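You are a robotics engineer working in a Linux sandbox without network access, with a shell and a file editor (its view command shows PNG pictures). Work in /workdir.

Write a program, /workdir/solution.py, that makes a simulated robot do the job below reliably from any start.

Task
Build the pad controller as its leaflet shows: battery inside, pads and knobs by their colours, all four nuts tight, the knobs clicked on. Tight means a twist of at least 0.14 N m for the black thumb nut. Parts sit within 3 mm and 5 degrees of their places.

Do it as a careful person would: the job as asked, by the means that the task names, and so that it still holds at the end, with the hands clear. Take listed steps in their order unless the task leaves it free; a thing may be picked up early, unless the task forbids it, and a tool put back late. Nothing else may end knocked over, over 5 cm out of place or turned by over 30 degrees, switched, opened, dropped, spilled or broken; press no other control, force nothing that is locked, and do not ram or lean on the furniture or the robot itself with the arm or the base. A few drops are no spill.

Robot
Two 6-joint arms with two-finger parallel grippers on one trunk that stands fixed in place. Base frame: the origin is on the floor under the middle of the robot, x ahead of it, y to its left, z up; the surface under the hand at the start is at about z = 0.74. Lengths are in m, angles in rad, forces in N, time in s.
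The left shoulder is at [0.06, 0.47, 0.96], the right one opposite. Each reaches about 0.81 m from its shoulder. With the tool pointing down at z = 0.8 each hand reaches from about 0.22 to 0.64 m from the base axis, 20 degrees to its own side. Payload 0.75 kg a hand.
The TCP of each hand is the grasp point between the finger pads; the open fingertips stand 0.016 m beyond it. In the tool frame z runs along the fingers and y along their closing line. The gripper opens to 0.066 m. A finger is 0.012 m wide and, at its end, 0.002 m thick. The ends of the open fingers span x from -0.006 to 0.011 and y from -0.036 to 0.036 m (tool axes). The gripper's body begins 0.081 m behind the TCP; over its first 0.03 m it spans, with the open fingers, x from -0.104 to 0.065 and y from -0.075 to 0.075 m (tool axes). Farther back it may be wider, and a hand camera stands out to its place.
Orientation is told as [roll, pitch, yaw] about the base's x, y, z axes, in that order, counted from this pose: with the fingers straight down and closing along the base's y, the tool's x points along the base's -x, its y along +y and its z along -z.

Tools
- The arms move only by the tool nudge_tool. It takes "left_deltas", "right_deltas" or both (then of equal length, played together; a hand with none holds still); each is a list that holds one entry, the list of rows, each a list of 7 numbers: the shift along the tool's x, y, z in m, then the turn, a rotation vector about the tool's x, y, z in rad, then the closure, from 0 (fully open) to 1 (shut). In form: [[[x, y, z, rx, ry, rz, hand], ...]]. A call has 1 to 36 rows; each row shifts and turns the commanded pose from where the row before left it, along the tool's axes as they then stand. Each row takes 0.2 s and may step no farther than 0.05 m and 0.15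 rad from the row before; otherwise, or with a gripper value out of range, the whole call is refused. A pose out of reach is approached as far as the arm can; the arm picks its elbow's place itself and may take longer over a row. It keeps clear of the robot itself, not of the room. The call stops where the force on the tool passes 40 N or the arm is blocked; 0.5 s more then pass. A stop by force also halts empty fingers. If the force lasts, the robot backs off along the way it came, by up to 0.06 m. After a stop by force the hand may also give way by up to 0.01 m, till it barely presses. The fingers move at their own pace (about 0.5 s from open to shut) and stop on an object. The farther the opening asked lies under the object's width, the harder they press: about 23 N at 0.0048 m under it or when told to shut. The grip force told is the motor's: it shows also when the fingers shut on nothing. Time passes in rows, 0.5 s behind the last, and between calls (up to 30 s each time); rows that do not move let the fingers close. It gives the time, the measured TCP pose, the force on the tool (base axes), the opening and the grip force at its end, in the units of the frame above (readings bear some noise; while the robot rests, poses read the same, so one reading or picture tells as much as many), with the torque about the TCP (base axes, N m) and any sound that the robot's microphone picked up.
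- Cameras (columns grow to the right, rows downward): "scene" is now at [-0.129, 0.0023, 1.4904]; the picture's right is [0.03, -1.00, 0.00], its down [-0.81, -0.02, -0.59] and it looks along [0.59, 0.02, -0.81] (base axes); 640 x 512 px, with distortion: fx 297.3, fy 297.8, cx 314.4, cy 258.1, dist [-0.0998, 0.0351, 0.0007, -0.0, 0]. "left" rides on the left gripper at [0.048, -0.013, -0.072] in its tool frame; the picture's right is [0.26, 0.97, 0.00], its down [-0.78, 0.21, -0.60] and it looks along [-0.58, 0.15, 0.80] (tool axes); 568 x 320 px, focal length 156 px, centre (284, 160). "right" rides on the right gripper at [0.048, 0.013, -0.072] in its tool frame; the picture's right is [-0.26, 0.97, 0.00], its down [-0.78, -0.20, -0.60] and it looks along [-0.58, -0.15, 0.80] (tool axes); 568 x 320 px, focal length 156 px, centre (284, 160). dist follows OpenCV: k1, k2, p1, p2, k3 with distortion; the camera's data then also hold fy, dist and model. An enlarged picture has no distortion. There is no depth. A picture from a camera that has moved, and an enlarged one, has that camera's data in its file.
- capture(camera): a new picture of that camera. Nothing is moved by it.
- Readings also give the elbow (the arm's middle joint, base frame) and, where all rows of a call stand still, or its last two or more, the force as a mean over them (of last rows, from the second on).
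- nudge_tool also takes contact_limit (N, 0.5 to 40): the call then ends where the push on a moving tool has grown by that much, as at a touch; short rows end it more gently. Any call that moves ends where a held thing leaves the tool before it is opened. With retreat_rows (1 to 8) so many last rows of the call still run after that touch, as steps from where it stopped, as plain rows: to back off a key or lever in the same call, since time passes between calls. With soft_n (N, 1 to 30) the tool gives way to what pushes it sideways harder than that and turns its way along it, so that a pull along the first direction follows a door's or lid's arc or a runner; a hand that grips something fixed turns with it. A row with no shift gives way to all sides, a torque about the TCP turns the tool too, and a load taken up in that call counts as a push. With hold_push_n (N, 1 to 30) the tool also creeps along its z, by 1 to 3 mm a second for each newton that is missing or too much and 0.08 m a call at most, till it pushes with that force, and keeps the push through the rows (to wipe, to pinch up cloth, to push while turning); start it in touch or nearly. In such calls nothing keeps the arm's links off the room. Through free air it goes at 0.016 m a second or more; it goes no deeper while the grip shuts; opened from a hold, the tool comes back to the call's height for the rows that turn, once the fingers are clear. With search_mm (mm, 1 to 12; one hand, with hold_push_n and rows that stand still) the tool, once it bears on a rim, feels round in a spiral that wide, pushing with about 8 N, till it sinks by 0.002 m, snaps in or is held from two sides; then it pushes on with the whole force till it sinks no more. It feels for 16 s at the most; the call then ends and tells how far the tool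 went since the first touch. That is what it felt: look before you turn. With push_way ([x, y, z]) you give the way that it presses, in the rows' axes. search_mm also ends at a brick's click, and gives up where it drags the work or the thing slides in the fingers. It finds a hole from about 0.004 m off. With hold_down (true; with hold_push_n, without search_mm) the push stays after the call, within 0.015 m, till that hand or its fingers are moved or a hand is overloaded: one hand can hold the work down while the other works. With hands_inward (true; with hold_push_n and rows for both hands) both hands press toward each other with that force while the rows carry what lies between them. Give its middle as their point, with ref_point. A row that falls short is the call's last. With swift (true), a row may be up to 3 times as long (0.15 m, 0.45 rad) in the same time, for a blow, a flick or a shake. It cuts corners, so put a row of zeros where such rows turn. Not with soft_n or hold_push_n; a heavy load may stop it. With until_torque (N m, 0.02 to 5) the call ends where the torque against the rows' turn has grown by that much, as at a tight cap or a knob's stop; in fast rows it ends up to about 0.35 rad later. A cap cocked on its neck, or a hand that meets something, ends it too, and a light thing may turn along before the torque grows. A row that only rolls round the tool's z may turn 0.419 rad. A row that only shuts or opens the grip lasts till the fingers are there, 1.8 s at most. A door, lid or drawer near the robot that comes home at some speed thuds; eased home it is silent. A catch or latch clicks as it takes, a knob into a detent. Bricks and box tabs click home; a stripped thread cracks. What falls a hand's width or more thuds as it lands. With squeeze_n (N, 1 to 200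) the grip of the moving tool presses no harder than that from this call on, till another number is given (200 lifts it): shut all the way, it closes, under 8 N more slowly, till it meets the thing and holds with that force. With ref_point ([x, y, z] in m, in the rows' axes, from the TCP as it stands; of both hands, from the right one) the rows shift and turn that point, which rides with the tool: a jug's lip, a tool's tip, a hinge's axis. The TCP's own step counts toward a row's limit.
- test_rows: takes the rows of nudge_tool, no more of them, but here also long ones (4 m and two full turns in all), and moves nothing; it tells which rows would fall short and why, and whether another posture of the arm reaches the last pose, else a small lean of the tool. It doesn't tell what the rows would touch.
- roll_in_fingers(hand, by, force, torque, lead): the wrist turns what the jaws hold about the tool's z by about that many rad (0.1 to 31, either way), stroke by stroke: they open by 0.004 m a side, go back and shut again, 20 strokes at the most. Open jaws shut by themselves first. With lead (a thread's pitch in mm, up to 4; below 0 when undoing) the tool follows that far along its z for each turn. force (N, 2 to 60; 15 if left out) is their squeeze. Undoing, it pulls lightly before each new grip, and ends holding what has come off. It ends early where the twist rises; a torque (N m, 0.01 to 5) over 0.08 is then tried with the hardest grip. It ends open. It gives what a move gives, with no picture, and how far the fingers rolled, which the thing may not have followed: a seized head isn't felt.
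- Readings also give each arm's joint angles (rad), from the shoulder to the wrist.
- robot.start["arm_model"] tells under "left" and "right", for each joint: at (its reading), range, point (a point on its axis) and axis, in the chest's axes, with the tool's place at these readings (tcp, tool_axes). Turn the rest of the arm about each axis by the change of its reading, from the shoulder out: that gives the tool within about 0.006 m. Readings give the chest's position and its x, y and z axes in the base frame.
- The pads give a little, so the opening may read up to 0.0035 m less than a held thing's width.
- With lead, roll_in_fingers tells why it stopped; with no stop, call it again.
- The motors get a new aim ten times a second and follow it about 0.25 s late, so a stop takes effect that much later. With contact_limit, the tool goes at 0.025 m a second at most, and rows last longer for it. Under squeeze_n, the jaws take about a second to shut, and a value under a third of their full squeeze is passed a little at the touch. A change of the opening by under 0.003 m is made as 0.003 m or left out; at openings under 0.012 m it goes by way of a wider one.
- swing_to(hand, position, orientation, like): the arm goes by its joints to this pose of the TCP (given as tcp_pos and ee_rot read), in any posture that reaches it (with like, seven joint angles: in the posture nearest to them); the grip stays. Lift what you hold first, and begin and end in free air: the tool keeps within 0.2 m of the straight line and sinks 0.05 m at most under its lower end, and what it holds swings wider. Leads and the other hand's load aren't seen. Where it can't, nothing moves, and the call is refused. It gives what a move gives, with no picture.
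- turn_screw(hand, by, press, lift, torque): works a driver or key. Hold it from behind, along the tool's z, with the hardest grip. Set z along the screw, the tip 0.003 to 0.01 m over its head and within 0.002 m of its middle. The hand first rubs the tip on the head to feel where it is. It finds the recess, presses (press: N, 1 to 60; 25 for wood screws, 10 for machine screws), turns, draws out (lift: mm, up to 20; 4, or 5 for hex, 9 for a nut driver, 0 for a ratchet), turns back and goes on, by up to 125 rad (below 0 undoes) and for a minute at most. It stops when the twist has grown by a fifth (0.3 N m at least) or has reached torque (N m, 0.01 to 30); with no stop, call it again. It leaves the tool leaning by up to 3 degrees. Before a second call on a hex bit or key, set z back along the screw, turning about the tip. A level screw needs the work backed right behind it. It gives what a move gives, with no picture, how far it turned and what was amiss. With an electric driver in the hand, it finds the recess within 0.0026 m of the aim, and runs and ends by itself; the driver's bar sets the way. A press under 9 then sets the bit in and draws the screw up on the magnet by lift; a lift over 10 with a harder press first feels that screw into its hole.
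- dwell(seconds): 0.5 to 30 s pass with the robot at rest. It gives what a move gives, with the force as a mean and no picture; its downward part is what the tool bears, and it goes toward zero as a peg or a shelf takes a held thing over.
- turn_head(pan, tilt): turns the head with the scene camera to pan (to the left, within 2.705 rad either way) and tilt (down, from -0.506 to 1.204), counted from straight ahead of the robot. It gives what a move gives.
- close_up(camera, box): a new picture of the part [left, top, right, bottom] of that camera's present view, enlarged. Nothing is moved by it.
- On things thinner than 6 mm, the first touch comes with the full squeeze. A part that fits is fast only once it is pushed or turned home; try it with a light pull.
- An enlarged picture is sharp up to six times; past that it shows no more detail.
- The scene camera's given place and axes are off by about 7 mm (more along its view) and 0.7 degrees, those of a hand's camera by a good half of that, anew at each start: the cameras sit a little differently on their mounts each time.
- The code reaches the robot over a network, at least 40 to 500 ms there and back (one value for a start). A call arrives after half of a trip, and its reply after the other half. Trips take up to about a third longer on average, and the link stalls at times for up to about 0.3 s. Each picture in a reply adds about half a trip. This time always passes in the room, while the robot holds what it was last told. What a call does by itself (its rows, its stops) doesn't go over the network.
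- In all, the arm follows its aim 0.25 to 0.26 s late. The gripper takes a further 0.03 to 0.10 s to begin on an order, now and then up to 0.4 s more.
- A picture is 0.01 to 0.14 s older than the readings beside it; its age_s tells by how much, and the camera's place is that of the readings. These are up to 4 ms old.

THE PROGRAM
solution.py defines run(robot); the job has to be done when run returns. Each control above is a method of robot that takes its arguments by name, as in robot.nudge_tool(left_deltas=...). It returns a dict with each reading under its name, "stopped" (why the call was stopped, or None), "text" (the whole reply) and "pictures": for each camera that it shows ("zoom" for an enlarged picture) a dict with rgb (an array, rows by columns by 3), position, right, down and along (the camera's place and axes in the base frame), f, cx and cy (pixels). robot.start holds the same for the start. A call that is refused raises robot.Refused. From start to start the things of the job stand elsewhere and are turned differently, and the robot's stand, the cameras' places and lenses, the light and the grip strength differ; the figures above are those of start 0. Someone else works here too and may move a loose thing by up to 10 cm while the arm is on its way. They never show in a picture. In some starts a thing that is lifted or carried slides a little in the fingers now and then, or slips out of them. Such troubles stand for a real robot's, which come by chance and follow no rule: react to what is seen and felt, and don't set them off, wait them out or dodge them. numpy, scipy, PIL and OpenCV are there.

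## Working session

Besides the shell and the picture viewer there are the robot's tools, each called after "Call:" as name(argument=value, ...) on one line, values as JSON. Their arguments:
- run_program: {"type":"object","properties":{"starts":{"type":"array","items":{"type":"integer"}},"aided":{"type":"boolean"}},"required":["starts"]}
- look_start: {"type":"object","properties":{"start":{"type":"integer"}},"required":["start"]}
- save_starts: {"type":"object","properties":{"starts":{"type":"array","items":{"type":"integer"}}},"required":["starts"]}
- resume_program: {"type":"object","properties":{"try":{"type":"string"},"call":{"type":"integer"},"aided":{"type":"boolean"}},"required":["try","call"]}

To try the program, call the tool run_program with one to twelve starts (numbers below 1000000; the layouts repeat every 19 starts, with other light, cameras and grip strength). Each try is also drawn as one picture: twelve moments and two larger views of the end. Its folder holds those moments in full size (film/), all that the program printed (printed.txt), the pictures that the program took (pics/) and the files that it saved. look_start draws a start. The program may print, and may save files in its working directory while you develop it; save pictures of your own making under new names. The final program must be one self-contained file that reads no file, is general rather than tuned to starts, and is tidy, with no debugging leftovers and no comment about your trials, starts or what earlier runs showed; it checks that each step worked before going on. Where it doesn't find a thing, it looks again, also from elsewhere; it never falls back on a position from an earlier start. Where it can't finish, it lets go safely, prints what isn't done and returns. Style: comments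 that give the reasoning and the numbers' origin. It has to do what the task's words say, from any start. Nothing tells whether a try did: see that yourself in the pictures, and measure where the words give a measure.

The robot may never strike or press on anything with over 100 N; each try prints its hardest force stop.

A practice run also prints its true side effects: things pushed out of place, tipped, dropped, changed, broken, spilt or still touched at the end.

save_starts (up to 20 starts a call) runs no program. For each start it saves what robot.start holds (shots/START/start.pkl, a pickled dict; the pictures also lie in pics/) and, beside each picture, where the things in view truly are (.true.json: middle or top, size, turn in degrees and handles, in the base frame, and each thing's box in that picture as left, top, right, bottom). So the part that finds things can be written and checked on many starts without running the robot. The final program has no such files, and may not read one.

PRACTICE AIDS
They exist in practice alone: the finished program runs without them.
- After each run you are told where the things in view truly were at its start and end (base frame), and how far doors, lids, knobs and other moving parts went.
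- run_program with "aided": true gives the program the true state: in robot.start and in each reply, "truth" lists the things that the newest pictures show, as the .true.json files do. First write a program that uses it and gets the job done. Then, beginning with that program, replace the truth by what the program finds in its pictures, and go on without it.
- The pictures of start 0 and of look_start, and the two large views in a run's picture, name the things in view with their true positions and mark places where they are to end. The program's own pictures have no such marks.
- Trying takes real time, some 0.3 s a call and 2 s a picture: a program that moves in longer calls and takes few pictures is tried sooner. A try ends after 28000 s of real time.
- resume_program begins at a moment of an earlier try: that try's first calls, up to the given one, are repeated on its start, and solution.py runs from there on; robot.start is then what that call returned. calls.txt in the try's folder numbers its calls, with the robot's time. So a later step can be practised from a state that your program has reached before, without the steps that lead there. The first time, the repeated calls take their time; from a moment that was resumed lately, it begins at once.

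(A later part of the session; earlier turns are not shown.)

```bash
cd /workdir; cat dev/tail.py; cat dev/build.py; cat dev/show.py; cat dev/ed.py; ls runs/027_start14 | head -40; df -h /workdir | tail -1
```

```text
# ======================= development only: tracing and resuming =======================
import pickle, time, os, sys, traceback, io
cv2.setNumThreads(1)
np.set_printoptions(precision=1, suppress=True, linewidth=220)
class _Dev: n=0; pic=0; depth=0; truth=None; t=0
_D=_Dev()
def _log(*a):
    print(f'{_D.n:4d} {_D.t:6.0f}','  '*_D.depth+' '.join(str(x) for x in a),file=_D.txt,flush=True)
def _p(T): return f'({T[0,3]*1e3:.1f} {T[1,3]*1e3:.1f} {T[2,3]*1e3-740:.1f} y{yaw_of(T if T[2,2]>0 else T[:3,:3]@DOWNWARD)/DEG:.1f} t{min(tilt_of(T),np.pi-tilt_of(T))/DEG:.1f})'
def _s(x):
    if isinstance(x,np.ndarray): return _p(x) if x.shape==(4,4) else f'arr{x.shape}'
    if isinstance(x,Part): return f'{_kn(x.kind)}{_p(x.at)}'
    if isinstance(x,Arm): return x.side
    if isinstance(x,Slot): return f'slot {x.kind} {x.at[:2,3]*1e3}'
    if isinstance(x,Fit): return f'fit{_p(x.at)} s{x.support:.2f}'
    if isinstance(x,Move): return f'move {x.arm.side} c{x.cost:.1f} lean{x.grip.lean/DEG:.0f} at{apply(x.grip.tool,TIP)*1e3} gy{yaw_of(x.grip.tool[:3,:3]@DOWNWARD)/DEG:.0f} ->{_p(x.goal)}'
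    if isinstance(x,(float,np.floating)): return f'{x*1e3:.2f}'
    if isinstance(x,tuple): return ' '.join(map(_s,x))
    if isinstance(x,(Kind,bool,np.bool_,str,int)) or x is None: return str(x)
    return '.'
class _Rec:
    def __init__(s,robot): s._r=robot; s.start=robot.start; s.Refused=robot.Refused; s._f=open('log.pkl','wb')
    def __getattr__(s,name):
        f=getattr(s._r,name)
        def g(**kw):
            t=time.time(); _D.n+=1
            r=f(**kw); _D.t=r.get('time',_D.t)
            q={k:v for k,v in r.items() if k!='pictures'}
            q['pictures']={c:{k:v for k,v in p.items() if k!='rgb'} for c,p in r.get('pictures',{}).items()}
            if q['pictures']: _D.pic+=1; _D.truth=r.get('truth'); _D.cam=kw.get('camera')
            pickle.dump((_D.n,name,kw,q,time.time()-t),s._f); s._f.flush()
            odd={k:v for k,v in q.items() if k not in _D.keys and k!='truth' and 'allow a turn' not in k and 'mean' not in k and not k.startswith('stop')}
            if r.get('stopped') or (odd and not q['pictures']): _log('!!',name,r.get('stopped'),odd)
            return r
        return g
def _trace(cls,name,extra=None,enter=False):
    if not hasattr(cls,name): return
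    f=getattr(cls,name)
    def g(self,*a,**k):
        args=' '.join(_s(x) for x in a)
        if enter: _log('>',name,args); _D.depth+=1
        n=_D.n; c=time.process_time()
        try: r=f(self,*a,**k)
        except Trouble as t:
            if not hasattr(t,'told'): t.told=1; _log('TROUBLE',name,t)
            raise
        finally: _D.depth-=enter
        c=time.process_time()-c
        if not enter or extra: _log(name,'' if enter else args,'=',_s(r),extra(self,*a) if extra else '',f'[{_D.n-n} calls]' if _D.n-n>1 else '',f'[{c:.1f} cpu]' if c>1 else '')
        return r
    setattr(cls,name,g)
def _true(part):
    if not _D.truth: return ''
    c=[t for t in _D.truth if t['name'].endswith(part.kind.name) and norm(t['centre']-part.middle)<0.05]
    if not c: return ''
    t=min(c,key=lambda t:norm(t['centre']-part.middle)); return f"true-est {(t['centre']-part.middle)*1e3} y{t['yaw']} t{t['tilt']}"
def _held(s,a,*r):
    h=s.held; return f'held tip-in-part {apply(inverse(h),TIP)*1e3} up-in-tool {np.arcsin(h[:2,2])/DEG} gap {a.gap*1e3:.1f} {_true(s.load)}' if s.load else ''
_fit=fit
def fit(view,shape,guess,covariance,covers=(),*a,**k):
    r=_fit(view,shape,guess,covariance,covers,*a,**k)
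    fr=sys._getframe(1); who=fr.f_code.co_qualname
    if 'try_small' not in who and 'identify' not in who:
        o=Outline(view,shape,r.at,covers,700)
        pickle.dump((view.pic,who,r.support,o.pixels.astype('f4'),view.at,guess,covariance,r.at),_D.fits); _D.fits.flush()
        _log(f'  fit#{view.pic} {who.split(".")[-1]} s{r.support:.2f} L{r.length*1e3:.0f} d{twist_between(guess,r.at)/np.r_[[MM]*3,[DEG]*3]}')
    return r
_vi=View.__init__
def _vinit(s,*a): _vi(s,*a); s.pic=_D.pic
View.__init__=_vinit
for _n in 'calibrate pick set_down mount make_room hunt let_go look_round'.split()+TRACE_IN: _trace(Job,_n,enter=True)
for _n in TRACE_OUT: _trace(Job,_n)
_trace(Job,'sight',lambda s,a,p,*r:_p(p.at)+' '+_true(p)); _trace(Job,'sight_load',_held)
_lo=Job.lower; Job.lower=lambda s,*a:_lo(*a) if _lo.__code__.co_varnames[0]!='self' else _lo(s,*a)
_trace(Job,'lower',lambda s,a,*r:f'F{a.force} tool{_p(a.tool)}'); _trace(Job,'is_seated',lambda s,a,p,*r:_p(p.at)+' '+_true(p))
_trace(Arm,'push',lambda s,*a:f'F{s.force} tool{_p(s.tool)}'); _trace(Arm,'roll',lambda s,*a:f'Tz {s.torque[2]:.2f} gap {s.gap*1e3:.1f} tool{_p(s.tool)}'); _trace(Arm,'settle'); _trace(Arm,'fingers_to',lambda s,*a:f'gap {s.gap*1e3:.1f} tool{_p(s.tool)}')
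_trace(Arm,'learn_fingers'); _trace(Arm,'learn_joints')
for _n in ('next_move','working_place','by_way_of'): _trace(Planner,_n)
_trace(Bench,'survey',lambda s,*a:'; '.join(_s(p) for p in s.parts),enter=True)
def _kn(k): return str(k) if k.proper is k else f'{k}/{k.size[2]*1e3:.0f}'
_KINDS={_kn(k):k for k in [CASE,BOARD,PLATE,BATTERY,NUT,*PADS.values(),*KNOBS.values(),*TOPPLED]}
_trace(Bench,'identify')
class _P(pickle.Pickler):
    def persistent_id(s,o):
        if isinstance(o,_Rec): return 'robot'
        if isinstance(o,Kind): return 'k:'+_kn(o)
        if isinstance(o,Shape): return 's:'+next((n for n,k in _KINDS.items() if k.shape is o),'case')
        if isinstance(o,type) and globals().get(o.__name__) is o: return 'c:'+o.__name__
class _U(pickle.Unpickler):
    def persistent_load(s,i): return _D.robot if i=='robot' else _KINDS[i[2:]] if i[0]=='k' else _KINDS[i[2:]].shape if i[0]=='s' else globals()[i[2:]]
def _restore(path):
    job=Job.__new__(Job); job.__dict__.update(_U(open(path,'rb')).load())
    old=job.bench.slots; job.bench.slots=leaflet()
    for a,b in zip(old,job.bench.slots):
        b.__dict__.update({k:v for k,v in a.__dict__.items() if k in('filled','done')})
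        if b.filled is not None: b.filled=b.at; b.done=b.done or not b.kind.round
    for arm in job.arms: arm.__dict__.setdefault('snaps',0); arm.__dict__.setdefault('command',arm.command_for(arm.aim))
    for p in job.bench.parts: p.__dict__.setdefault('origin',p.at)
    s=job.bench.slots[0]; d=s.done; job.bench.fill(s,s.filled); s.done=d; return job
class _Stop(Exception): pass
_step=Job.step
def _saving_step(self):
    k=self.bench.slots.index(self.bench.to_do[0]) if self.bench.to_do else 20; _log('STEP',k,self.bench.to_do and _s(self.bench.to_do[0]))
    with open(f'state_{_D.n:04d}_slot{k}.pkl','wb') as f: _P(f).dump(self.__dict__)
    if k>=STOP_AT: raise _Stop()
    return _step(self)
Job.step=_saving_step
_run=run
def run(robot):
    _D.txt=open('trace.txt','w'); _D.fits=open('fits.pkl','wb'); _D.keys=set(robot.start); _D.robot=robot=_Rec(robot); t=time.time()
    try:
        if RESUME:
            _D.n=int(os.path.basename(RESUME).split('_')[1]); job=_restore(RESUME)
            (globals().get('experiment') or Job.build)(job)
        else: _run(robot)
    except _Stop: pass
    except Exception: _log(traceback.format_exc()); print(traceback.format_exc()[-700:])
    print(f'calls {_D.n} pics {_D.pic} real {time.time()-t:.0f} cpu {time.process_time():.0f}')
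"""build.py: dev/sol.py only.  build.py dev [stop=N] [resume=statefile] [exp=file]: traced solution.py.  build.py final"""
import glob,sys,os
src=''.join(open(f).read() for f in sorted(glob.glob('/workdir/dev/src/*.py')))
open('/workdir/dev/sol.py','w').write(src)
o=dict(a.split('=') for a in sys.argv[2:])
tail=f"\nSTOP_AT={o.get('stop',99)}\nRESUME={o.get('resume') and os.path.abspath(o['resume'])!r}\n"+open('/workdir/dev/traced.py').read()+open('/workdir/dev/tail.py').read()+(open(o['exp']).read() if 'exp' in o else '')
head="import os\nos.environ['OPENBLAS_NUM_THREADS']='1'\n"
open('/workdir/dev/soldev.py','w').write(head+src+tail)
if len(sys.argv)>1: open('/workdir/solution.py','w').write(src if sys.argv[1]=='final' else head+src+tail)
compile(src+tail,'s','exec')
"""show.py rundir cols width pic# ... : pictures with the fitted edges (green good, red poor) -> /tmp/a.png ; 'N-' = without overlay"""
import sys,pickle; sys.path.insert(0,'/workdir/dev')
from tools import *
def files(d): return sorted([f for f in glob.glob(d+'/pics/*.png') if not os.path.basename(f).startswith('000')],key=lambda f:int(os.path.basename(f).split('_')[0]))
def fits(d):
    out=[]
    with open(d+'/fits.pkl','rb') as f:
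        while True:
            try: out.append(pickle.load(f))
            except Exception: return out
def shown(d,a):
    fs=files(d); k=int(a.rstrip('-')); n=sum(1 for x in load(d) if x[3]['pictures'])
    im=cv2.imread(fs[k-1+len(fs)-n]); im=cv2.resize(np.uint8((im/255)**.7*255),None,fx=2,fy=2,interpolation=cv2.INTER_CUBIC)
    F={ (f[1],round(float(len(f[3]))/150)):f for f in fits(d) if f[0]==k}.values()
    if not a.endswith('-'):
        for f in F:
            for p in f[3]: cv2.circle(im,tuple(int(x) for x in np.round(((p+.5)*2-.5)*16)),20,(255,0,255) if f[2]>.6 else (0,0,255),-1,cv2.LINE_AA,4)
    cv2.putText(im,f'{d.split("start")[-1]} #{k} '+' '.join(f'{f[2]:.2f}' for f in F),(8,36),0,1.2,(255,255,0),2); return im
if __name__=='__main__':
    d=sys.argv[1]; ims=[]
    for a in sys.argv[4:]:
        if '/' in a: d=a
        else: ims.append(shown(d,a))
    sheet(ims,int(sys.argv[2]),w=int(sys.argv[3]))
def sub(p,*pairs):
    p='/workdir/dev/src/'+p.removesuffix('.py')+'.py' if '/' not in p else p; s=open(p).read()
    for a,b in pairs:
        assert s.count(a)==1,(p,a,s.count(a)); s=s.replace(a,b)
    open(p,'w').write(s)
def cut(p,a,b,new):
    p='/workdir/dev/src/'+p.removesuffix('.py')+'.py' if '/' not in p else p; s=open(p).read(); i=s.index(a); j=s.index(b,i) if b else len(s); open(p,'w').write(s[:i]+new+s[j:])
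calls.txt
film
film.png
fits.pkl
log.pkl
pics
printed.txt
solution.py
state_0060_slot0.pkl
state_0113_slot0.pkl
state_0233_slot1.pkl
state_0276_slot2.pkl
state_0303_slot3.pkl
state_0329_slot4.pkl
state_0353_slot5.pkl
state_0377_slot6.pkl
state_0403_slot7.pkl
state_0434_slot8.pkl
state_0469_slot8.pkl
state_0472_slot9.pkl
state_0518_slot10.pkl
state_0553_slot11.pkl
state_0642_slot11.pkl
state_0725_slot12.pkl
state_0761_slot12.pkl
state_0912_slot13.pkl
state_1083_slot14.pkl
state_1094_slot14.pkl
state_1105_slot14.pkl
state_1123_slot14.pkl
state_1146_slot14.pkl
state_1170_slot14.pkl
state_1190_slot14.pkl
trace.txt
/dev/vda        252G  3.9G   78G   5% /
```

```bash
cd /workdir; sed -n 424,468p runs/027_start14/trace.txt | grep -v inspect| cut -c1-200; echo ...; sed -n 552,625p runs/027_start14/trace.txt | grep -v -E "inspect|fingers_to" | cut -c1-180
```

```text
 434    492 STEP 8 slot yellow pad [ 18. -42.]
 434    492 by_way_of yellow pad(328.2 146.8 -0.0 y-36.4 t0.1) (311.9 -64.5 30.6 y-87.3 t6.9) True = move left c11.7 lean0 at[0. 0. 5.] gy0 ->(320.0 140.0 0.0 y-30.0 t0.0)   
 434    492 next_move yellow pad(328.2 146.8 -0.0 y-36.4 t0.1) (311.9 -64.5 30.6 y-87.3 t6.9) True = move left c11.5 lean-10 at[0.7 0.  5.9] gy0 ->(311.9 -64.5 30.6 y-177.3 t6.9) True   
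 434    492 > pick yellow pad(328.2 146.8 -0.0 y-36.4 t0.1) move left c11.5 lean-10 at[0.7 0.  5.9] gy0 ->(311.9 -64.5 30.6 y-177.3 t6.9)
 436    496     fit#127 sight s1.00 L121 d[-2.5  0.9  0.2  0.1  0.1 -0.1]
 436    496   sight left yellow pad(328.2 146.8 -0.0 y-126.4 t0.1) = None (330.4 148.3 0.1 y-126.6 t0.0) true-est [-11.4   4.7  -0.6] y-126.0 t0  
 437    498   settle (329.3 146.8 38.4 y-126.6 t10.0) 1.80 = 0.56   
 438    498   settle (329.3 146.8 26.4 y-126.6 t10.0) 1.20 = 0.50   
 440    500   fingers_to 0 = None gap 24.3 tool(330.1 146.1 22.2 y-126.5 t10.1)  
 442    501     fit#128 sight_load s0.86 L77 d[-0.  -0.3 -0.5  0.1 -0.1 -0. ]
 442    501     fit#128 sight_load s0.95 L84 d[ 1.   0.2 -1.4 -0.1 -3.7 -0.4]
 442    501   sight_load left = None held tip-in-part [ 0.3 -0.1  6.9] up-in-tool [-6.8  0.5] gap 24.3 true-est [-10.3   5.6   0.9] y-126.0 t0  
 442    501 > mount left slot yellow pad [ 18. -42.] (18.0 -42.0 -710.4 y-90.0 t0.0)
 444    504     fit#129 sight s0.64 L969 d[ 0.1  0.3  0.8  0.1  0.3 -0.1]
 444    504   sight left case(356.2 -44.3 6.2 y-87.3 t6.9) = None (356.4 -44.4 7.0 y-87.3 t6.9) true-est [-9.4  7.7  0.6] y-87.0 t7  
 445    504     fit#130 sight_load s0.96 L77 d[ 0.1  0.1 -0.1  0.6  0.3  0.2]
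 445    504   sight_load left = None held tip-in-part [ 0.3 -0.1  6.9] up-in-tool [-6.8  0.4] gap 24.3 true-est [-10.2   7.1   0.2] y-176.0 t10  
 450    509   settle (306.9 -64.7 63.1 y-176.8 t0.3) 0.90 arr(4, 3) = 0.73  [5 calls] 
 450    509   > seat left (306.9 -64.7 54.1 y-176.8 t0.3) 3.00
 455    512     lower left (306.9 -64.7 54.1 y-176.8 t0.3) = 0.20 F[-1.   2.3  6.6] tool(306.4 -64.9 54.3 y-176.9 t0.6) [5 calls] 
 457    514   fingers_to 30.70 = None gap 30.4 tool(306.0 -65.5 54.4 y-176.8 t0.8)  
 459    516   fingers_to 66.00 = None gap 65.9 tool(306.2 -66.2 97.5 y-176.8 t1.2)  
 460    516     fit#131 sight s0.57 L1191 d[ 0.1 -0.  -0.3  0.1  0.1  0.1]
 460    516   TROUBLE sight the case is not where it was
 460    516 > let_go 
 462    519   fingers_to 66.00 = None gap 65.9 tool(306.2 -65.9 137.7 y-176.7 t1.2)  
 462    519   > look_round 
 463    527     > survey 
 467    527         fit#135 find_large s0.95 L2438 d[ 0.1  0.7 -0.7  0.   0.   0. ]
 467    527         fit#135 find_large s0.95 L2438 d[ 0.  0. -0.  0.  0.  0.]
 468    527         fit#136 find_large s0.84 L2005 d[-0.2 -3.5  1.2 -0.4 -0.1  0.2]
 468    527         fit#136 find_large s0.84 L2005 d[-0. -0.  0. -0.  0.  0.]
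 469    527     survey  = None case(352.8 -44.4 7.7 y-87.1 t6.6); plate(581.7 -269.4 18.1 y-87.1 t0.1); nut(426.4 -346.5 0.0 y-0.0 t0.0); nut(359.9 -301.3 -0.0 y0.0 t0.0); nut(384.9 -201.7 0.0 y-0.0 t
 469    527 STEP 8 slot yellow pad [ 18. -42.]
 471    532   fit#138 sight s0.68 L1645 d[ 0.4  0.1  0.5  0.2  0.1 -0. ]
 471    532 sight right case(352.8 -44.4 7.7 y-87.1 t6.6) = None (352.8 -44.8 8.2 y-87.1 t6.7) true-est [-5.8  8.  -0.7] y-87.0 t7  
 472    532   fit#139 is_seated s0.96 L92 d[ 0.4 -0.2  1.6  0.2  0.1  0.1]
 472    532 is_seated right yellow pad(311.6 -65.0 31.4 y-177.4 t6.9) (308.6 -65.2 32.6 y-87.1 t6.7) = True (308.4 -65.4 33.0 y-87.0 t6.8) true-est [-6.5  6.4 -1.4] y-176.0 t7  
 472    532 STEP 9 slot green pad [ 54. -42.]
...
 553    624 STEP 11 slot nut [-86. -58.]
 553    624 by_way_of nut(384.9 -201.7 0.0 y0.0 t0.0) (286.3 38.8 39.5 y-87.1 t6.5) True = move right c5.6 lean0 at[-4.  0.  5.] gy0 ->(360.0 -200.0 0.0 y30.0 t0.0)   
 553    624 next_move nut(384.9 -201.7 0.0 y0.0 t0.0) (286.3 38.8 39.5 y-87.1 t6.5) True = move right c5.1 lean0 at[-4.  0.  5.] gy0 ->(286.3 38.8 39.5 y92.9 t6.5) True   
 553    624 > pick nut(384.9 -201.7 0.0 y0.0 t0.0) move right c5.1 lean0 at[-4.  0.  5.] gy0 ->(286.3 38.8 39.5 y92.9 t6.5)
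 555    629     fit#163 sight s0.88 L106 d[-1.1  0.4  1.4  0.1  0.1  0. ]
 555    629   sight right nut(384.9 -201.7 0.0 y60.0 t0.0) = None (384.2 -202.2 0.6 y60.0 t0.0) true-est [-4.2  8.2 -1.1] y154.0 t0  
 556    630   settle (384.2 -202.2 37.6 y60.0 t0.0) 1.80 = 1.06   
 557    631   settle (384.2 -202.2 25.6 y60.0 t0.0) 1.20 = 0.98   
 561    634     fit#164 sight_load s0.94 L82 d[ 0.5 -0.  -0.1  0.6  0.4 -0. ]
 561    634   sight_load right = None held tip-in-part [-4.5  0.1  3.9] up-in-tool [0.1 0. ] gap 19.8 true-est [-3.9  7.5 -0.7] y154.0 t0  
 561    634 > mount right slot nut [-86. -58.] (-86.0 -58.0 -701.1 y180.0 t0.0)
 563    637     fit#165 sight s0.87 L828 d[ 0.5  0.2  1.2 -0.4  0.3 -0. ]
 563    637   sight right case(352.6 -44.0 7.4 y-87.1 t6.5) = None (352.7 -44.5 8.6 y-87.1 t6.2) true-est [-6.   7.8 -1.1] y-87.0 t7  
 564    637     fit#166 sight_load s0.91 L80 d[ 0.   0.  -0.2  0.5  0.7  0. ]
 564    637   sight_load right = None held tip-in-part [-4.5  0.1  3.9] up-in-tool [ 0.  -0.1] gap 19.8 true-est [-7.8  6.3 -1.8] y-173.0 t6  
 569    641   settle (284.4 37.4 76.5 y92.9 t6.3) 0.90 arr(4, 3) = 0.49  [5 calls] 
 569    641   > seat right (284.4 37.4 67.5 y92.9 t6.3) 2.00
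 574    645     lower right (284.4 37.4 67.5 y92.9 t6.3) = -1.00 F[-1.4 -1.7  6. ] tool(284.2 37.0 66.5 y92.9 t6.1) [5 calls] 
 579    649     fit#167 sight s0.91 L958 d[ 0.3 -0.5 -0.  -0.2  0.   0.4]
 579    649   sight right case(352.7 -44.5 8.6 y-87.1 t6.2) = None (352.3 -44.8 8.5 y-86.7 t6.1) true-est [-6.6  7.1 -1. ] y-86.0 t7  
 580    649     fit#168 is_seated s0.90 L98 d[-0.3 -0.  -0.3  0.   0.2  0.2]
 580    649   is_seated right nut(286.4 37.6 46.6 y92.9 t6.0) (285.6 37.3 47.7 y93.3 t6.1) = True (285.7 37.0 47.6 y93.3 t6.1) true-est [-7.9  7.  -2.1] y-174.0 t7  
 580    649 > tighten slot nut [-86. -58.]
 580    649   > run_down right slot nut [-86. -58.] nut(285.6 37.3 44.5 y-86.7 t6.1)
 581    651     roll -2391.31 = None Tz -0.02 gap 65.9 tool(285.7 39.6 111.5 y-130.5 t6.3)  
 582    651       fit#169 sight s0.91 L1095 d[-0.7  0.   0.5  0.1 -0.2 -0.1]
 582    651     sight right case(352.3 -44.8 8.5 y-86.7 t6.1) = None (352.2 -44.1 9.0 y-86.8 t6.2) true-est [-6.4  6.3 -1.4] y-86.0 t7  
 583    651       fit#170 gauge s0.93 L106 d[-0.4  0.8  2.1  1.3  0.9  0. ]
 583    651     gauge right slot nut [-86. -58.] nut(285.6 37.3 44.5 y-86.7 t6.1) = 4.53  [2 calls] 
 584    653     settle (285.9 38.4 80.1 y-133.7 t0.0) 1.50 = 0.59   
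 586    655     settle (285.9 38.4 66.1 y-133.7 t0.0) 0.90 = 0.73  [2 calls] 
 589    660     roll 5600.00 = None Tz 0.04 gap 19.5 tool(286.2 40.8 65.0 y-93.9 t0.6)  
 592    665     roll -5591.03 = None Tz -0.02 gap 27.5 tool(286.8 40.1 65.1 y-134.0 t0.5)  
 593    665       fit#171 sight s0.78 L512 d[-1.1  1.2 -0.2  0.5  0.1 -1.4]
 593    665     sight right case(352.2 -44.1 9.0 y-86.8 t6.2) = None (353.2 -43.0 9.0 y-88.2 t6.4) true-est [-6.3  6.3 -1.4] y-88.0 t6  
 594    665       fit#172 gauge s0.93 L107 d[-0.5  0.7 -0.4  1.6  0.1 -0. ]
 594    665     gauge right slot nut [-86. -58.] nut(285.9 38.4 46.1 y-86.8 t6.5) = 3.76  [2 calls] 
 598    668     settle (288.9 41.1 65.8 y-133.9 t0.0) 0.90 = 0.77  [4 calls] 
 601    674     roll 5600.00 = None Tz 0.05 gap 19.5 tool(288.8 41.9 63.9 y-93.8 t0.3)  
 604    679     roll -5585.91 = None Tz 0.01 gap 27.5 tool(287.5 42.4 64.6 y-134.0 t0.1)  
 605    679       fit#173 sight s0.87 L478 d[ 1.6 -0.8 -0.2  0.5  0.4  1.4]
 605    679     sight right case(353.2 -43.0 9.0 y-88.2 t6.4) = None (352.2 -44.9 8.7 y-86.9 t6.6) true-est [-6.3  6.2 -1.1] y-86.0 t6  
 606    679       fit#174 gauge s0.89 L108 d[-0.5  0.7 -0.5  1.4  0.3  0. ]
 606    679     gauge right slot nut [-86. -58.] nut(288.9 41.1 45.4 y-88.3 t6.8) = 3.34  [2 calls] 
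 607    680     settle (286.0 37.7 65.4 y-133.7 t0.0) 0.90 = 0.45   
 610    685     roll 5600.00 = None Tz 0.09 gap 19.5 tool(285.4 38.4 62.7 y-93.9 t0.2)  
 613    691     roll -5592.42 = None Tz -0.01 gap 28.5 tool(283.5 39.9 63.9 y-133.5 t0.3)  
 614    691       fit#175 sight s0.86 L479 d[ 1.7 -1.3  0.1  0.3  0.3  1.6]
 614    691     sight right case(352.2 -44.9 8.7 y-86.9 t6.6) = None (350.9 -46.8 8.7 y-85.3 t6.7) true-est [-5.9  6.2 -1.1] y-85.0 t6  
 615    691       fit#176 gauge s0.95 L108 d[-0.6  0.9 -0.3  1.2  0.3 -0. ]
 615    691     gauge right slot nut [-86. -58.] nut(286.0 37.7 44.6 y-86.9 t6.9) = 2.84  [2 calls] 
 620    695     settle (282.4 33.9 65.2 y-133.6 t0.0) 0.90 = 0.63  [5 calls] 
 623    700     roll 5600.00 = None Tz 0.03 gap 19.5 tool(282.4 36.1 64.5 y-94.0 t0.4)  
 626    705     roll -5593.78 = None Tz -0.04 gap 27.5 tool(289.8 34.3 65.4 y-134.8 t0.8)  
 627    705       fit#177 sight s0.83 L501 d[-1.9 -6.2  0.2 -0.4  0.1  2.4]
 627    705     sight right case(350.9 -46.8 8.7 y-85.3 t6.7) = None (344.6 -45.4 8.1 y-82.9 t6.4) true-est [-5.8  6.8 -1.6] y-82.0 t6  
 628    705       fit#178 gauge s0.87 L74 d[-0.4  0.8 -0.7  1.  -0.6 -0. ]
 628    705     gauge right slot nut [-86. -58.] nut(282.4 33.9 43.9 y-85.3 t7.0) = 2.20  [2 calls] 
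 632    709     settle (272.7 32.4 64.7 y-132.7 t0.0) 0.90 = 0.60  [4 calls] 
 633    710     TROUBLE run_down the fingers closed to 0 mm on the nut
 633    710 > let_go 
```

View /workdir/runs/027_start14/film.png

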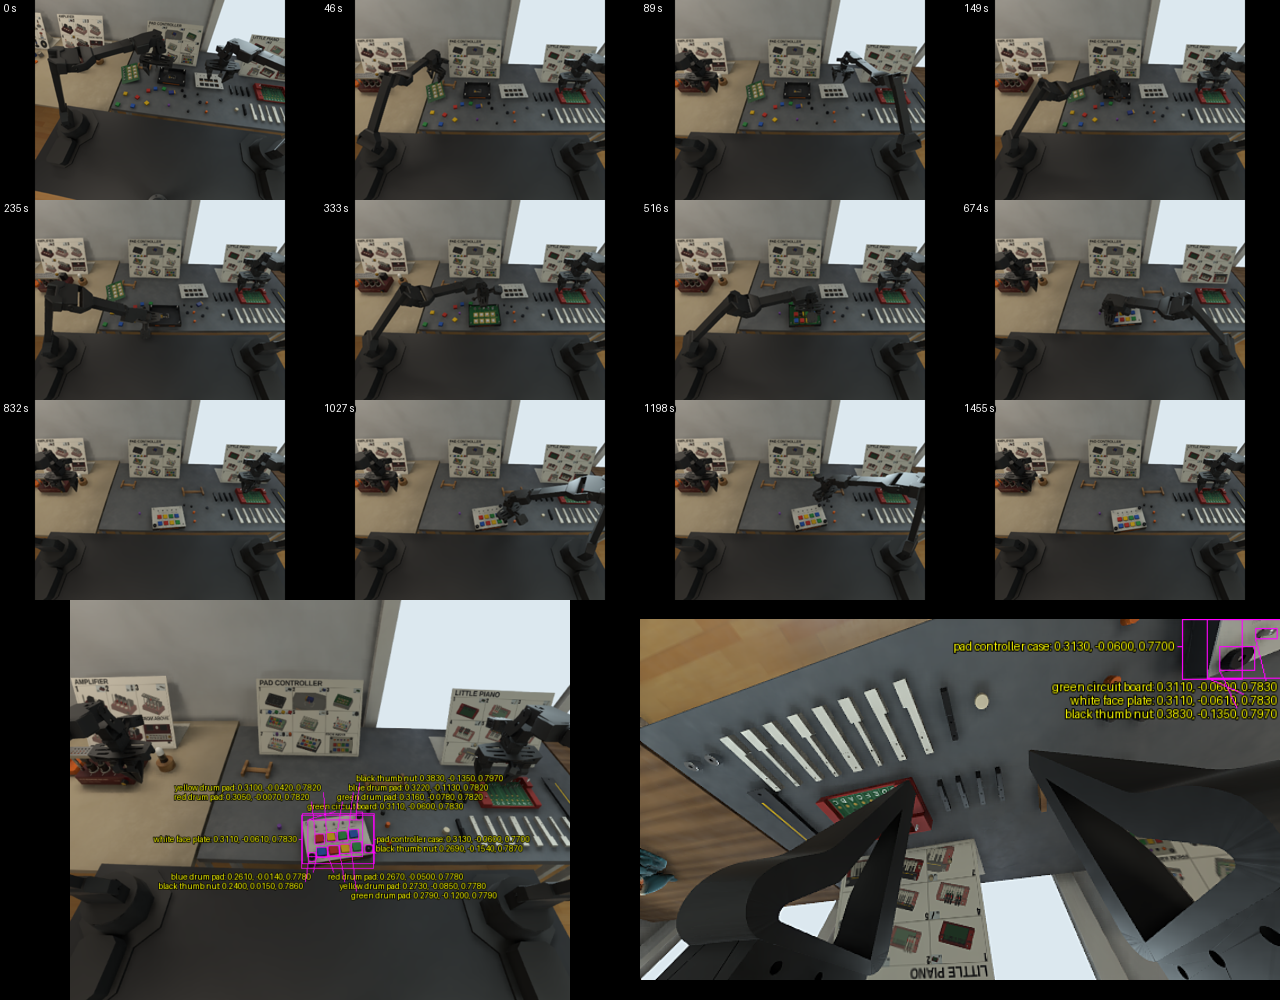

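```bash
cd /workdir; grep -n "survey  =" runs/027_start14/trace.txt | head -3 | sed 's/ t0.[0-9]//g; s/ -\?0\.[0-9] y/ y/g' | cut -c1-900; sed -n 66,235p runs/027_start14/trace.txt | grep -v -E "inspect|fingers_to|settle|find_large|fit#|by_way|survey|!!" | cut -c1-220
```

```text
13:  12      7   survey  = None case(579.7 2.8 y-91.0); board(580.4 327.1 10.5 y19.5 t9.2); plate(581.2 -269.4 18.4 y-87.1); blue pad(456.6 109.0 y9.7); red pad(431.7 155.4 y10.9); nut(426.3 -346.4 y0.0); yellow pad(328.3 146.9 y53.2); orange knob(387.6 -245.6 y0.0); red pad(366.0 219.0 y-26.6); green pad(292.0 334.6 y78.0); yellow pad(382.9 306.7 y-1.5); blue pad(295.1 233.0 y-6.1); nut(384.8 -201.6 y0.0); orange knob(317.5 -238.8 y0.0); black knob(452.7 -187.9 y-0.0); black knob(306.1 -123.9 y0.0); green pad(463.0 48.8 y75.6); nut(420.0 -98.4 y-0.0); nut(465.0 -79.7 y0.0); battery(439.3 -11.2 y101.6); purple knob(332.5 2.1 y-0.0) [8 calls] [3.4 cpu]
121: 113    157     survey  = None case(579.6 2.8 y-91.0); board(580.1 326.8 10.9 y19.5 t9.1); plate(581.7 -269.5 18.1 y-87.1); blue pad(456.6 108.9 y9.3); red pad(431.7 155.4 y10.7); nut(426.4 -346.5 y-0.0); yellow pad(328.2 146.8 y-36.5); green pad(463.0 48.7 y75.2); green pad(291.9 334.6 y77.7); orange knob(317.5 -238.9 y-0.0); orange knob(387.6 -245.7 y-0.0); blue pad(295.1 233.0 y83.6); nut(359.8 -301.3 y0.0); red pad(365.9 219.0 y62.9); nut(384.9 -201.7 y-0.0); battery(387.5 -90.1 y105.1); black knob(452.7 -187.9 y-0.0); yellow pad(382.9 306.7 y87.8); nut(464.9 -79.8 y0.0); black knob(440.6 -238.1 y-0.0); purple knob(332.5 2.0 y-0.0) [7 calls] [3.1 cpu]
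197: 192    247   survey  = None case(353.1 -43.2 7.1 y-87.2 t6.5); board(580.4 327.2 10.4 y19.4 t9.2); plate(581.0 -269.4 18.8 y-87.1); blue pad(456.6 108.8 y9.4); red pad(431.7 155.4 y10.6); nut(426.4 -346.5 y-0.0); green pad(291.9 334.6 y-12.4); blue pad(295.1 233.0 y83.5); yellow pad(328.2 146.8 y-36.5); orange knob(317.5 -238.9 y-0.0); green pad(463.2 48.7 y-13.9); nut(359.9 -301.3 y0.0); nut(384.9 -201.7 y-0.0); red pad(365.9 219.0 y-26.6); orange knob(387.6 -245.7 y-0.0); yellow pad(382.9 306.7 y-1.6); black knob(452.6 -187.9 y0.0); black knob(440.7 -238.1 y-0.0); battery(459.2 -300.0 y120.2); purple knob(378.3 119.3 y-0.0); nut(464.9 -79.8 y0.0) [6 calls] [1.8 cpu]
  60     89 STEP 0 slot battery [0. 0.]
  60     89 working_place  = (345.0 -40.0 0.0 y-90.0 t0.0)   [1.1 cpu]
  60     89 next_move case(579.7 2.8 -0.7 y-91.0 t0.0) (345.0 -40.0 0.0 y-90.0 t0.0) False = move left c1.9 lean28 at[-98.6 -23.1  20.3] gy-90 ->(345.0 -40.0 0.0 y-90.0 t0.0) True   
  60     89 > make_room . (345.0 -40.0 0.0 y-90.0 t0.0)
  60     89   > pick black knob(306.1 -123.9 -0.0 y0.0 t0.0) move right c0.5 lean0 at[0.  0.  3.5] gy0 ->(440.0 -240.0 0.0 y60.0 t0.0)
  62     96     sight right black knob(306.1 -123.9 -0.0 y90.0 t0.0) = None (306.3 -124.5 0.0 y90.0 t0.0)   
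  69    101     sight_load right = None held tip-in-part [-0.6  0.2  2.1] up-in-tool [ 0.  -0.3] gap 13.9   
  69    101   > set_down right (440.0 -240.0 0.0 y60.0 t0.0)
  71    104     sight_load right = None held tip-in-part [-0.7  0.2  2.1] up-in-tool [ 0.1 -0.3] gap 13.9   
  76    108     lower right (441.4 -237.0 18.1 y60.1 t0.3) = -0.42 F[-2.2 -1.5  5.5] tool(441.0 -236.0 17.7 y60.2 t0.4) [3 calls] 
  81    112     sight right black knob(440.0 -240.0 0.0 y60.0 t0.0) = None (439.9 -238.3 -0.2 y60.0 t0.0)   
  81    112   > pick nut(420.0 -98.4 0.0 y-0.0 t0.0) move right c0.8 lean-10 at[0.7 0.  5.9] gy0 ->(360.0 -300.0 0.0 y-90.0 t0.0)
  83    119     sight right nut(420.0 -98.4 0.0 y-60.0 t0.0) = None (420.1 -98.0 0.7 y-60.0 t0.0) true-est [-6.1  7.  -1.2] y39.0 t0  
  89    123     sight_load right = None held tip-in-part [1.2 0.1 3.8] up-in-tool [-10.  -0.] gap 19.7 true-est [-5.6  6.8 -0.4] y39.0 t0  
  89    123   > set_down right (360.0 -300.0 0.0 y-90.0 t0.0)
  91    126     sight_load right = None held tip-in-part [1.2 0.1 3.8] up-in-tool [-10.1  -0.1] gap 19.7 true-est [-3.3  6.3  0.1] y9.0 t0  
  95    130     lower right (360.1 -302.4 20.3 y-90.1 t10.1) = -0.04 F[-3.  -2.5 12.3] tool(359.6 -302.9 20.3 y-90.2 t10.0) [3 calls] 
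 100    134     sight right nut(360.0 -300.0 0.0 y-90.0 t0.0) = None (359.7 -300.7 0.3 y-90.0 t0.0) true-est [-3.7  6.7 -0.8] y9.0 t0  
 100    134   > pick battery(439.3 -11.2 -0.1 y101.6 t0.1) move left c1.1 lean10 at[-0.7  0.   6.9] gy0 ->(440.0 240.0 0.0 y90.0 t0.0)
 103    147     TROUBLE sight the battery is not where it was
 103    147 > let_go 
 105    150   > look_round 
 113    157       identify . . battery arr(3,) = battery(387.5 -90.1 -0.0 y105.1 t0.0)   [1.1 cpu]
 113    157 STEP 0 slot battery [0. 0.]
 113    157 working_place  = (345.0 -40.0 0.0 y-90.0 t0.0)   [1.1 cpu]
 113    157 next_move case(579.6 2.8 -0.6 y-91.0 t0.0) (345.0 -40.0 0.0 y-90.0 t0.0) False = move left c1.8 lean28 at[-98.6 -23.1  20.3] gy-90 ->(345.0 -40.0 0.0 y-90.0 t0.0) True   
 113    157 > make_room . (345.0 -40.0 0.0 y-90.0 t0.0)
 113    157   > pick battery(387.5 -90.1 -0.0 y105.1 t0.0) move right c0.8 lean0 at[0. 0. 6.] gy0 ->(460.0 -300.0 0.0 y120.0 t0.0)
 115    167     sight right battery(387.5 -90.1 -0.0 y105.1 t0.0) = None (387.5 -90.8 0.6 y104.8 t0.0) true-est [-6.5  7.8 -1.1] y105.0 t0  
 123    174     sight_load right = None held tip-in-part [-0.7  0.1  5. ] up-in-tool [-0.1 -0.1] gap 25.4 true-est [-6.1  7.6 -0.7] y105.0 t0  
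 123    174   > set_down right (460.0 -300.0 0.0 y120.0 t0.0)
 125    177     sight_load right = None held tip-in-part [-0.6  0.1  4.9] up-in-tool [-0.1 -0. ] gap 25.4 true-est [-4.8  8.8 -1. ] y120.0 t0  
 129    180     lower right (458.3 -297.2 20.9 y120.0 t0.1) = 0.04 F[-3.7 -2.2  5.4] tool(457.8 -297.3 21.0 y120.1 t0.1) [3 calls] 
 134    184     sight right battery(460.0 -300.0 0.0 y120.0 t0.0) = None (459.2 -300.5 0.1 y120.1 t0.1) true-est [-4.2  8.5 -0.6] y121.0 t0  
 134    184   > pick purple knob(332.5 2.0 -0.0 y-0.0 t0.0) move left c0.5 lean0 at[0.  0.  3.5] gy0 ->(380.0 120.0 0.0 y180.0 t0.0)
 138    198     sight left purple knob(332.5 2.0 -0.0 y180.0 t0.0) = None (336.1 2.5 -0.5 y-180.0 t0.1)   
 144    203     sight_load left = None held tip-in-part [-1.3 -0.   3.3] up-in-tool [0.2 0.1] gap 13.8   
 144    203   > set_down left (380.0 120.0 0.0 y180.0 t0.0)
 146    206     sight_load left = None held tip-in-part [-1.3 -0.   3.4] up-in-tool [0.3 0.1] gap 13.8   
 150    209     lower left (377.3 120.1 19.3 y179.8 t0.3) = -0.18 F[-2.9  2.8  4.8] tool(377.9 120.1 19.2 y179.7 t0.4) [3 calls] 
 155    212     sight left purple knob(380.0 120.0 0.0 y180.0 t0.0) = None (381.0 120.1 -0.2 y-180.0 t0.0)   
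 155    212 > pick case(579.6 2.8 -0.6 y-91.0 t0.0) move left c1.8 lean28 at[-98.6 -23.1  20.3] gy-90 ->(345.0 -40.0 0.0 y-90.0 t0.0)
 157    215   sight left case(579.6 2.8 -0.6 y-91.0 t0.0) = None (581.0 3.5 -0.6 y-91.1 t0.3) true-est [-9.1  8.6 -0. ] y-90.0 t0  
 170    226   sight_load left = None held tip-in-part [-98.3 -20.4  25.8] up-in-tool [27.4  3.7] gap 3.4 true-est [-9.4  9.4  0. ] y-90.0 t5  
 170    226 > set_down left (345.0 -40.0 0.0 y-90.0 t0.0)
 172    229   sight_load left = None held tip-in-part [-98.1 -20.4  26.4] up-in-tool [27.3  7.6] gap 4.2 true-est [-8.4  6.2  1.4] y-88.0 t3  
 180    236   lower left (313.8 60.3 38.6 y179.1 t28.5) = 18.78 F[ 2.8 -6.2  2.6] tool(315.1 54.2 57.4 y-179.4 t28.9)  
 185    240   sight left case(345.0 -40.0 0.0 y-90.0 t0.0) = None (353.6 -43.1 5.3 y-87.8 t0.6) true-est [-10.4   6.1   2.1] y-87.0 t7  
 185    240 > look_round 
 192    247 next_move battery(459.2 -300.0 -0.0 y120.2 t0.1) (352.3 -43.2 14.2 y-87.2 t6.5) True = move right c7.4 lean0 at[0. 0. 6.] gy180 ->(352.3 -43.2 14.2 y-87.2 t6.5) True   
 192    247 > pick battery(459.2 -300.0 -0.0 y120.2 t0.1) move right c7.4 lean0 at[0. 0. 6.] gy180 ->(352.3 -43.2 14.2 y-87.2 t6.5)
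 194    254   sight right battery(459.2 -300.0 -0.0 y120.2 t0.1) = None (458.4 -299.1 0.3 y120.1 t0.0) true-est [-3.4  7.1 -0.8] y121.0 t0  
 200    259   sight_load right = None held tip-in-part [ 0.2 -0.1  5.9] up-in-tool [0.2 0. ] gap 25.4 true-est [-3.7  7.8  0.7] y121.0 t0  
 200    259 > mount right slot battery [0. 0.] (0.0 -0.0 -732.9 y0.0 t0.0)
 202    266   sight right case(353.1 -43.2 7.1 y-87.2 t6.5) = None (353.1 -43.7 7.6 y-87.1 t6.4) true-est [-7.2  6.9 -0. ] y-87.0 t7  
 203    266   sight_load right = None held tip-in-part [ 0.1 -0.1  5.7] up-in-tool [0.3 0. ] gap 25.4 true-est [-6.8  7.4 -1.5] y-87.0 t6  
 207    270   > seat right (349.6 -39.9 36.2 y92.7 t6.4) 1.30
 210    272     lower right (349.6 -39.9 36.2 y92.7 t6.4) = 9.41 F[-1.4 -0.2  8. ] tool(351.2 -38.9 45.6 y92.6 t6.7) [3 calls] 
 218    281     lower right (348.5 -40.6 36.2 y92.7 t6.4) = 0.80 F[-0.8 -1.9  7. ] tool(349.1 -39.6 37.0 y93.0 t6.7) [4 calls] 
 223    286   sight right case(353.1 -43.7 7.6 y-87.1 t6.4) = None (353.4 -43.4 7.6 y-87.1 t6.4) true-est [-6.5  7.7 -0.1] y-86.0 t7  
 224    286   is_seated right battery(351.9 -43.4 15.5 y-86.8 t6.7) (352.6 -43.5 14.7 y-87.1 t6.4) = True (351.7 -43.6 14.9 y-87.0 t6.5) true-est [-6.7  6.7 -0.4] y-87.0 t8  
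 224    286 > look_round 
 232    291     identify . . nut arr(3,) = None   
 233    291 STEP 1 slot board [0. 0.]
 233    291 next_move board(580.1 326.8 11.0 y19.5 t9.1) (350.4 -43.1 34.5 y-87.0 t6.6) True = move left c0.8 lean-10 at[ 0.7 45.   3.5] gy0 ->(350.4 -43.1 34.5 y-87.0 t6.6) True   
```

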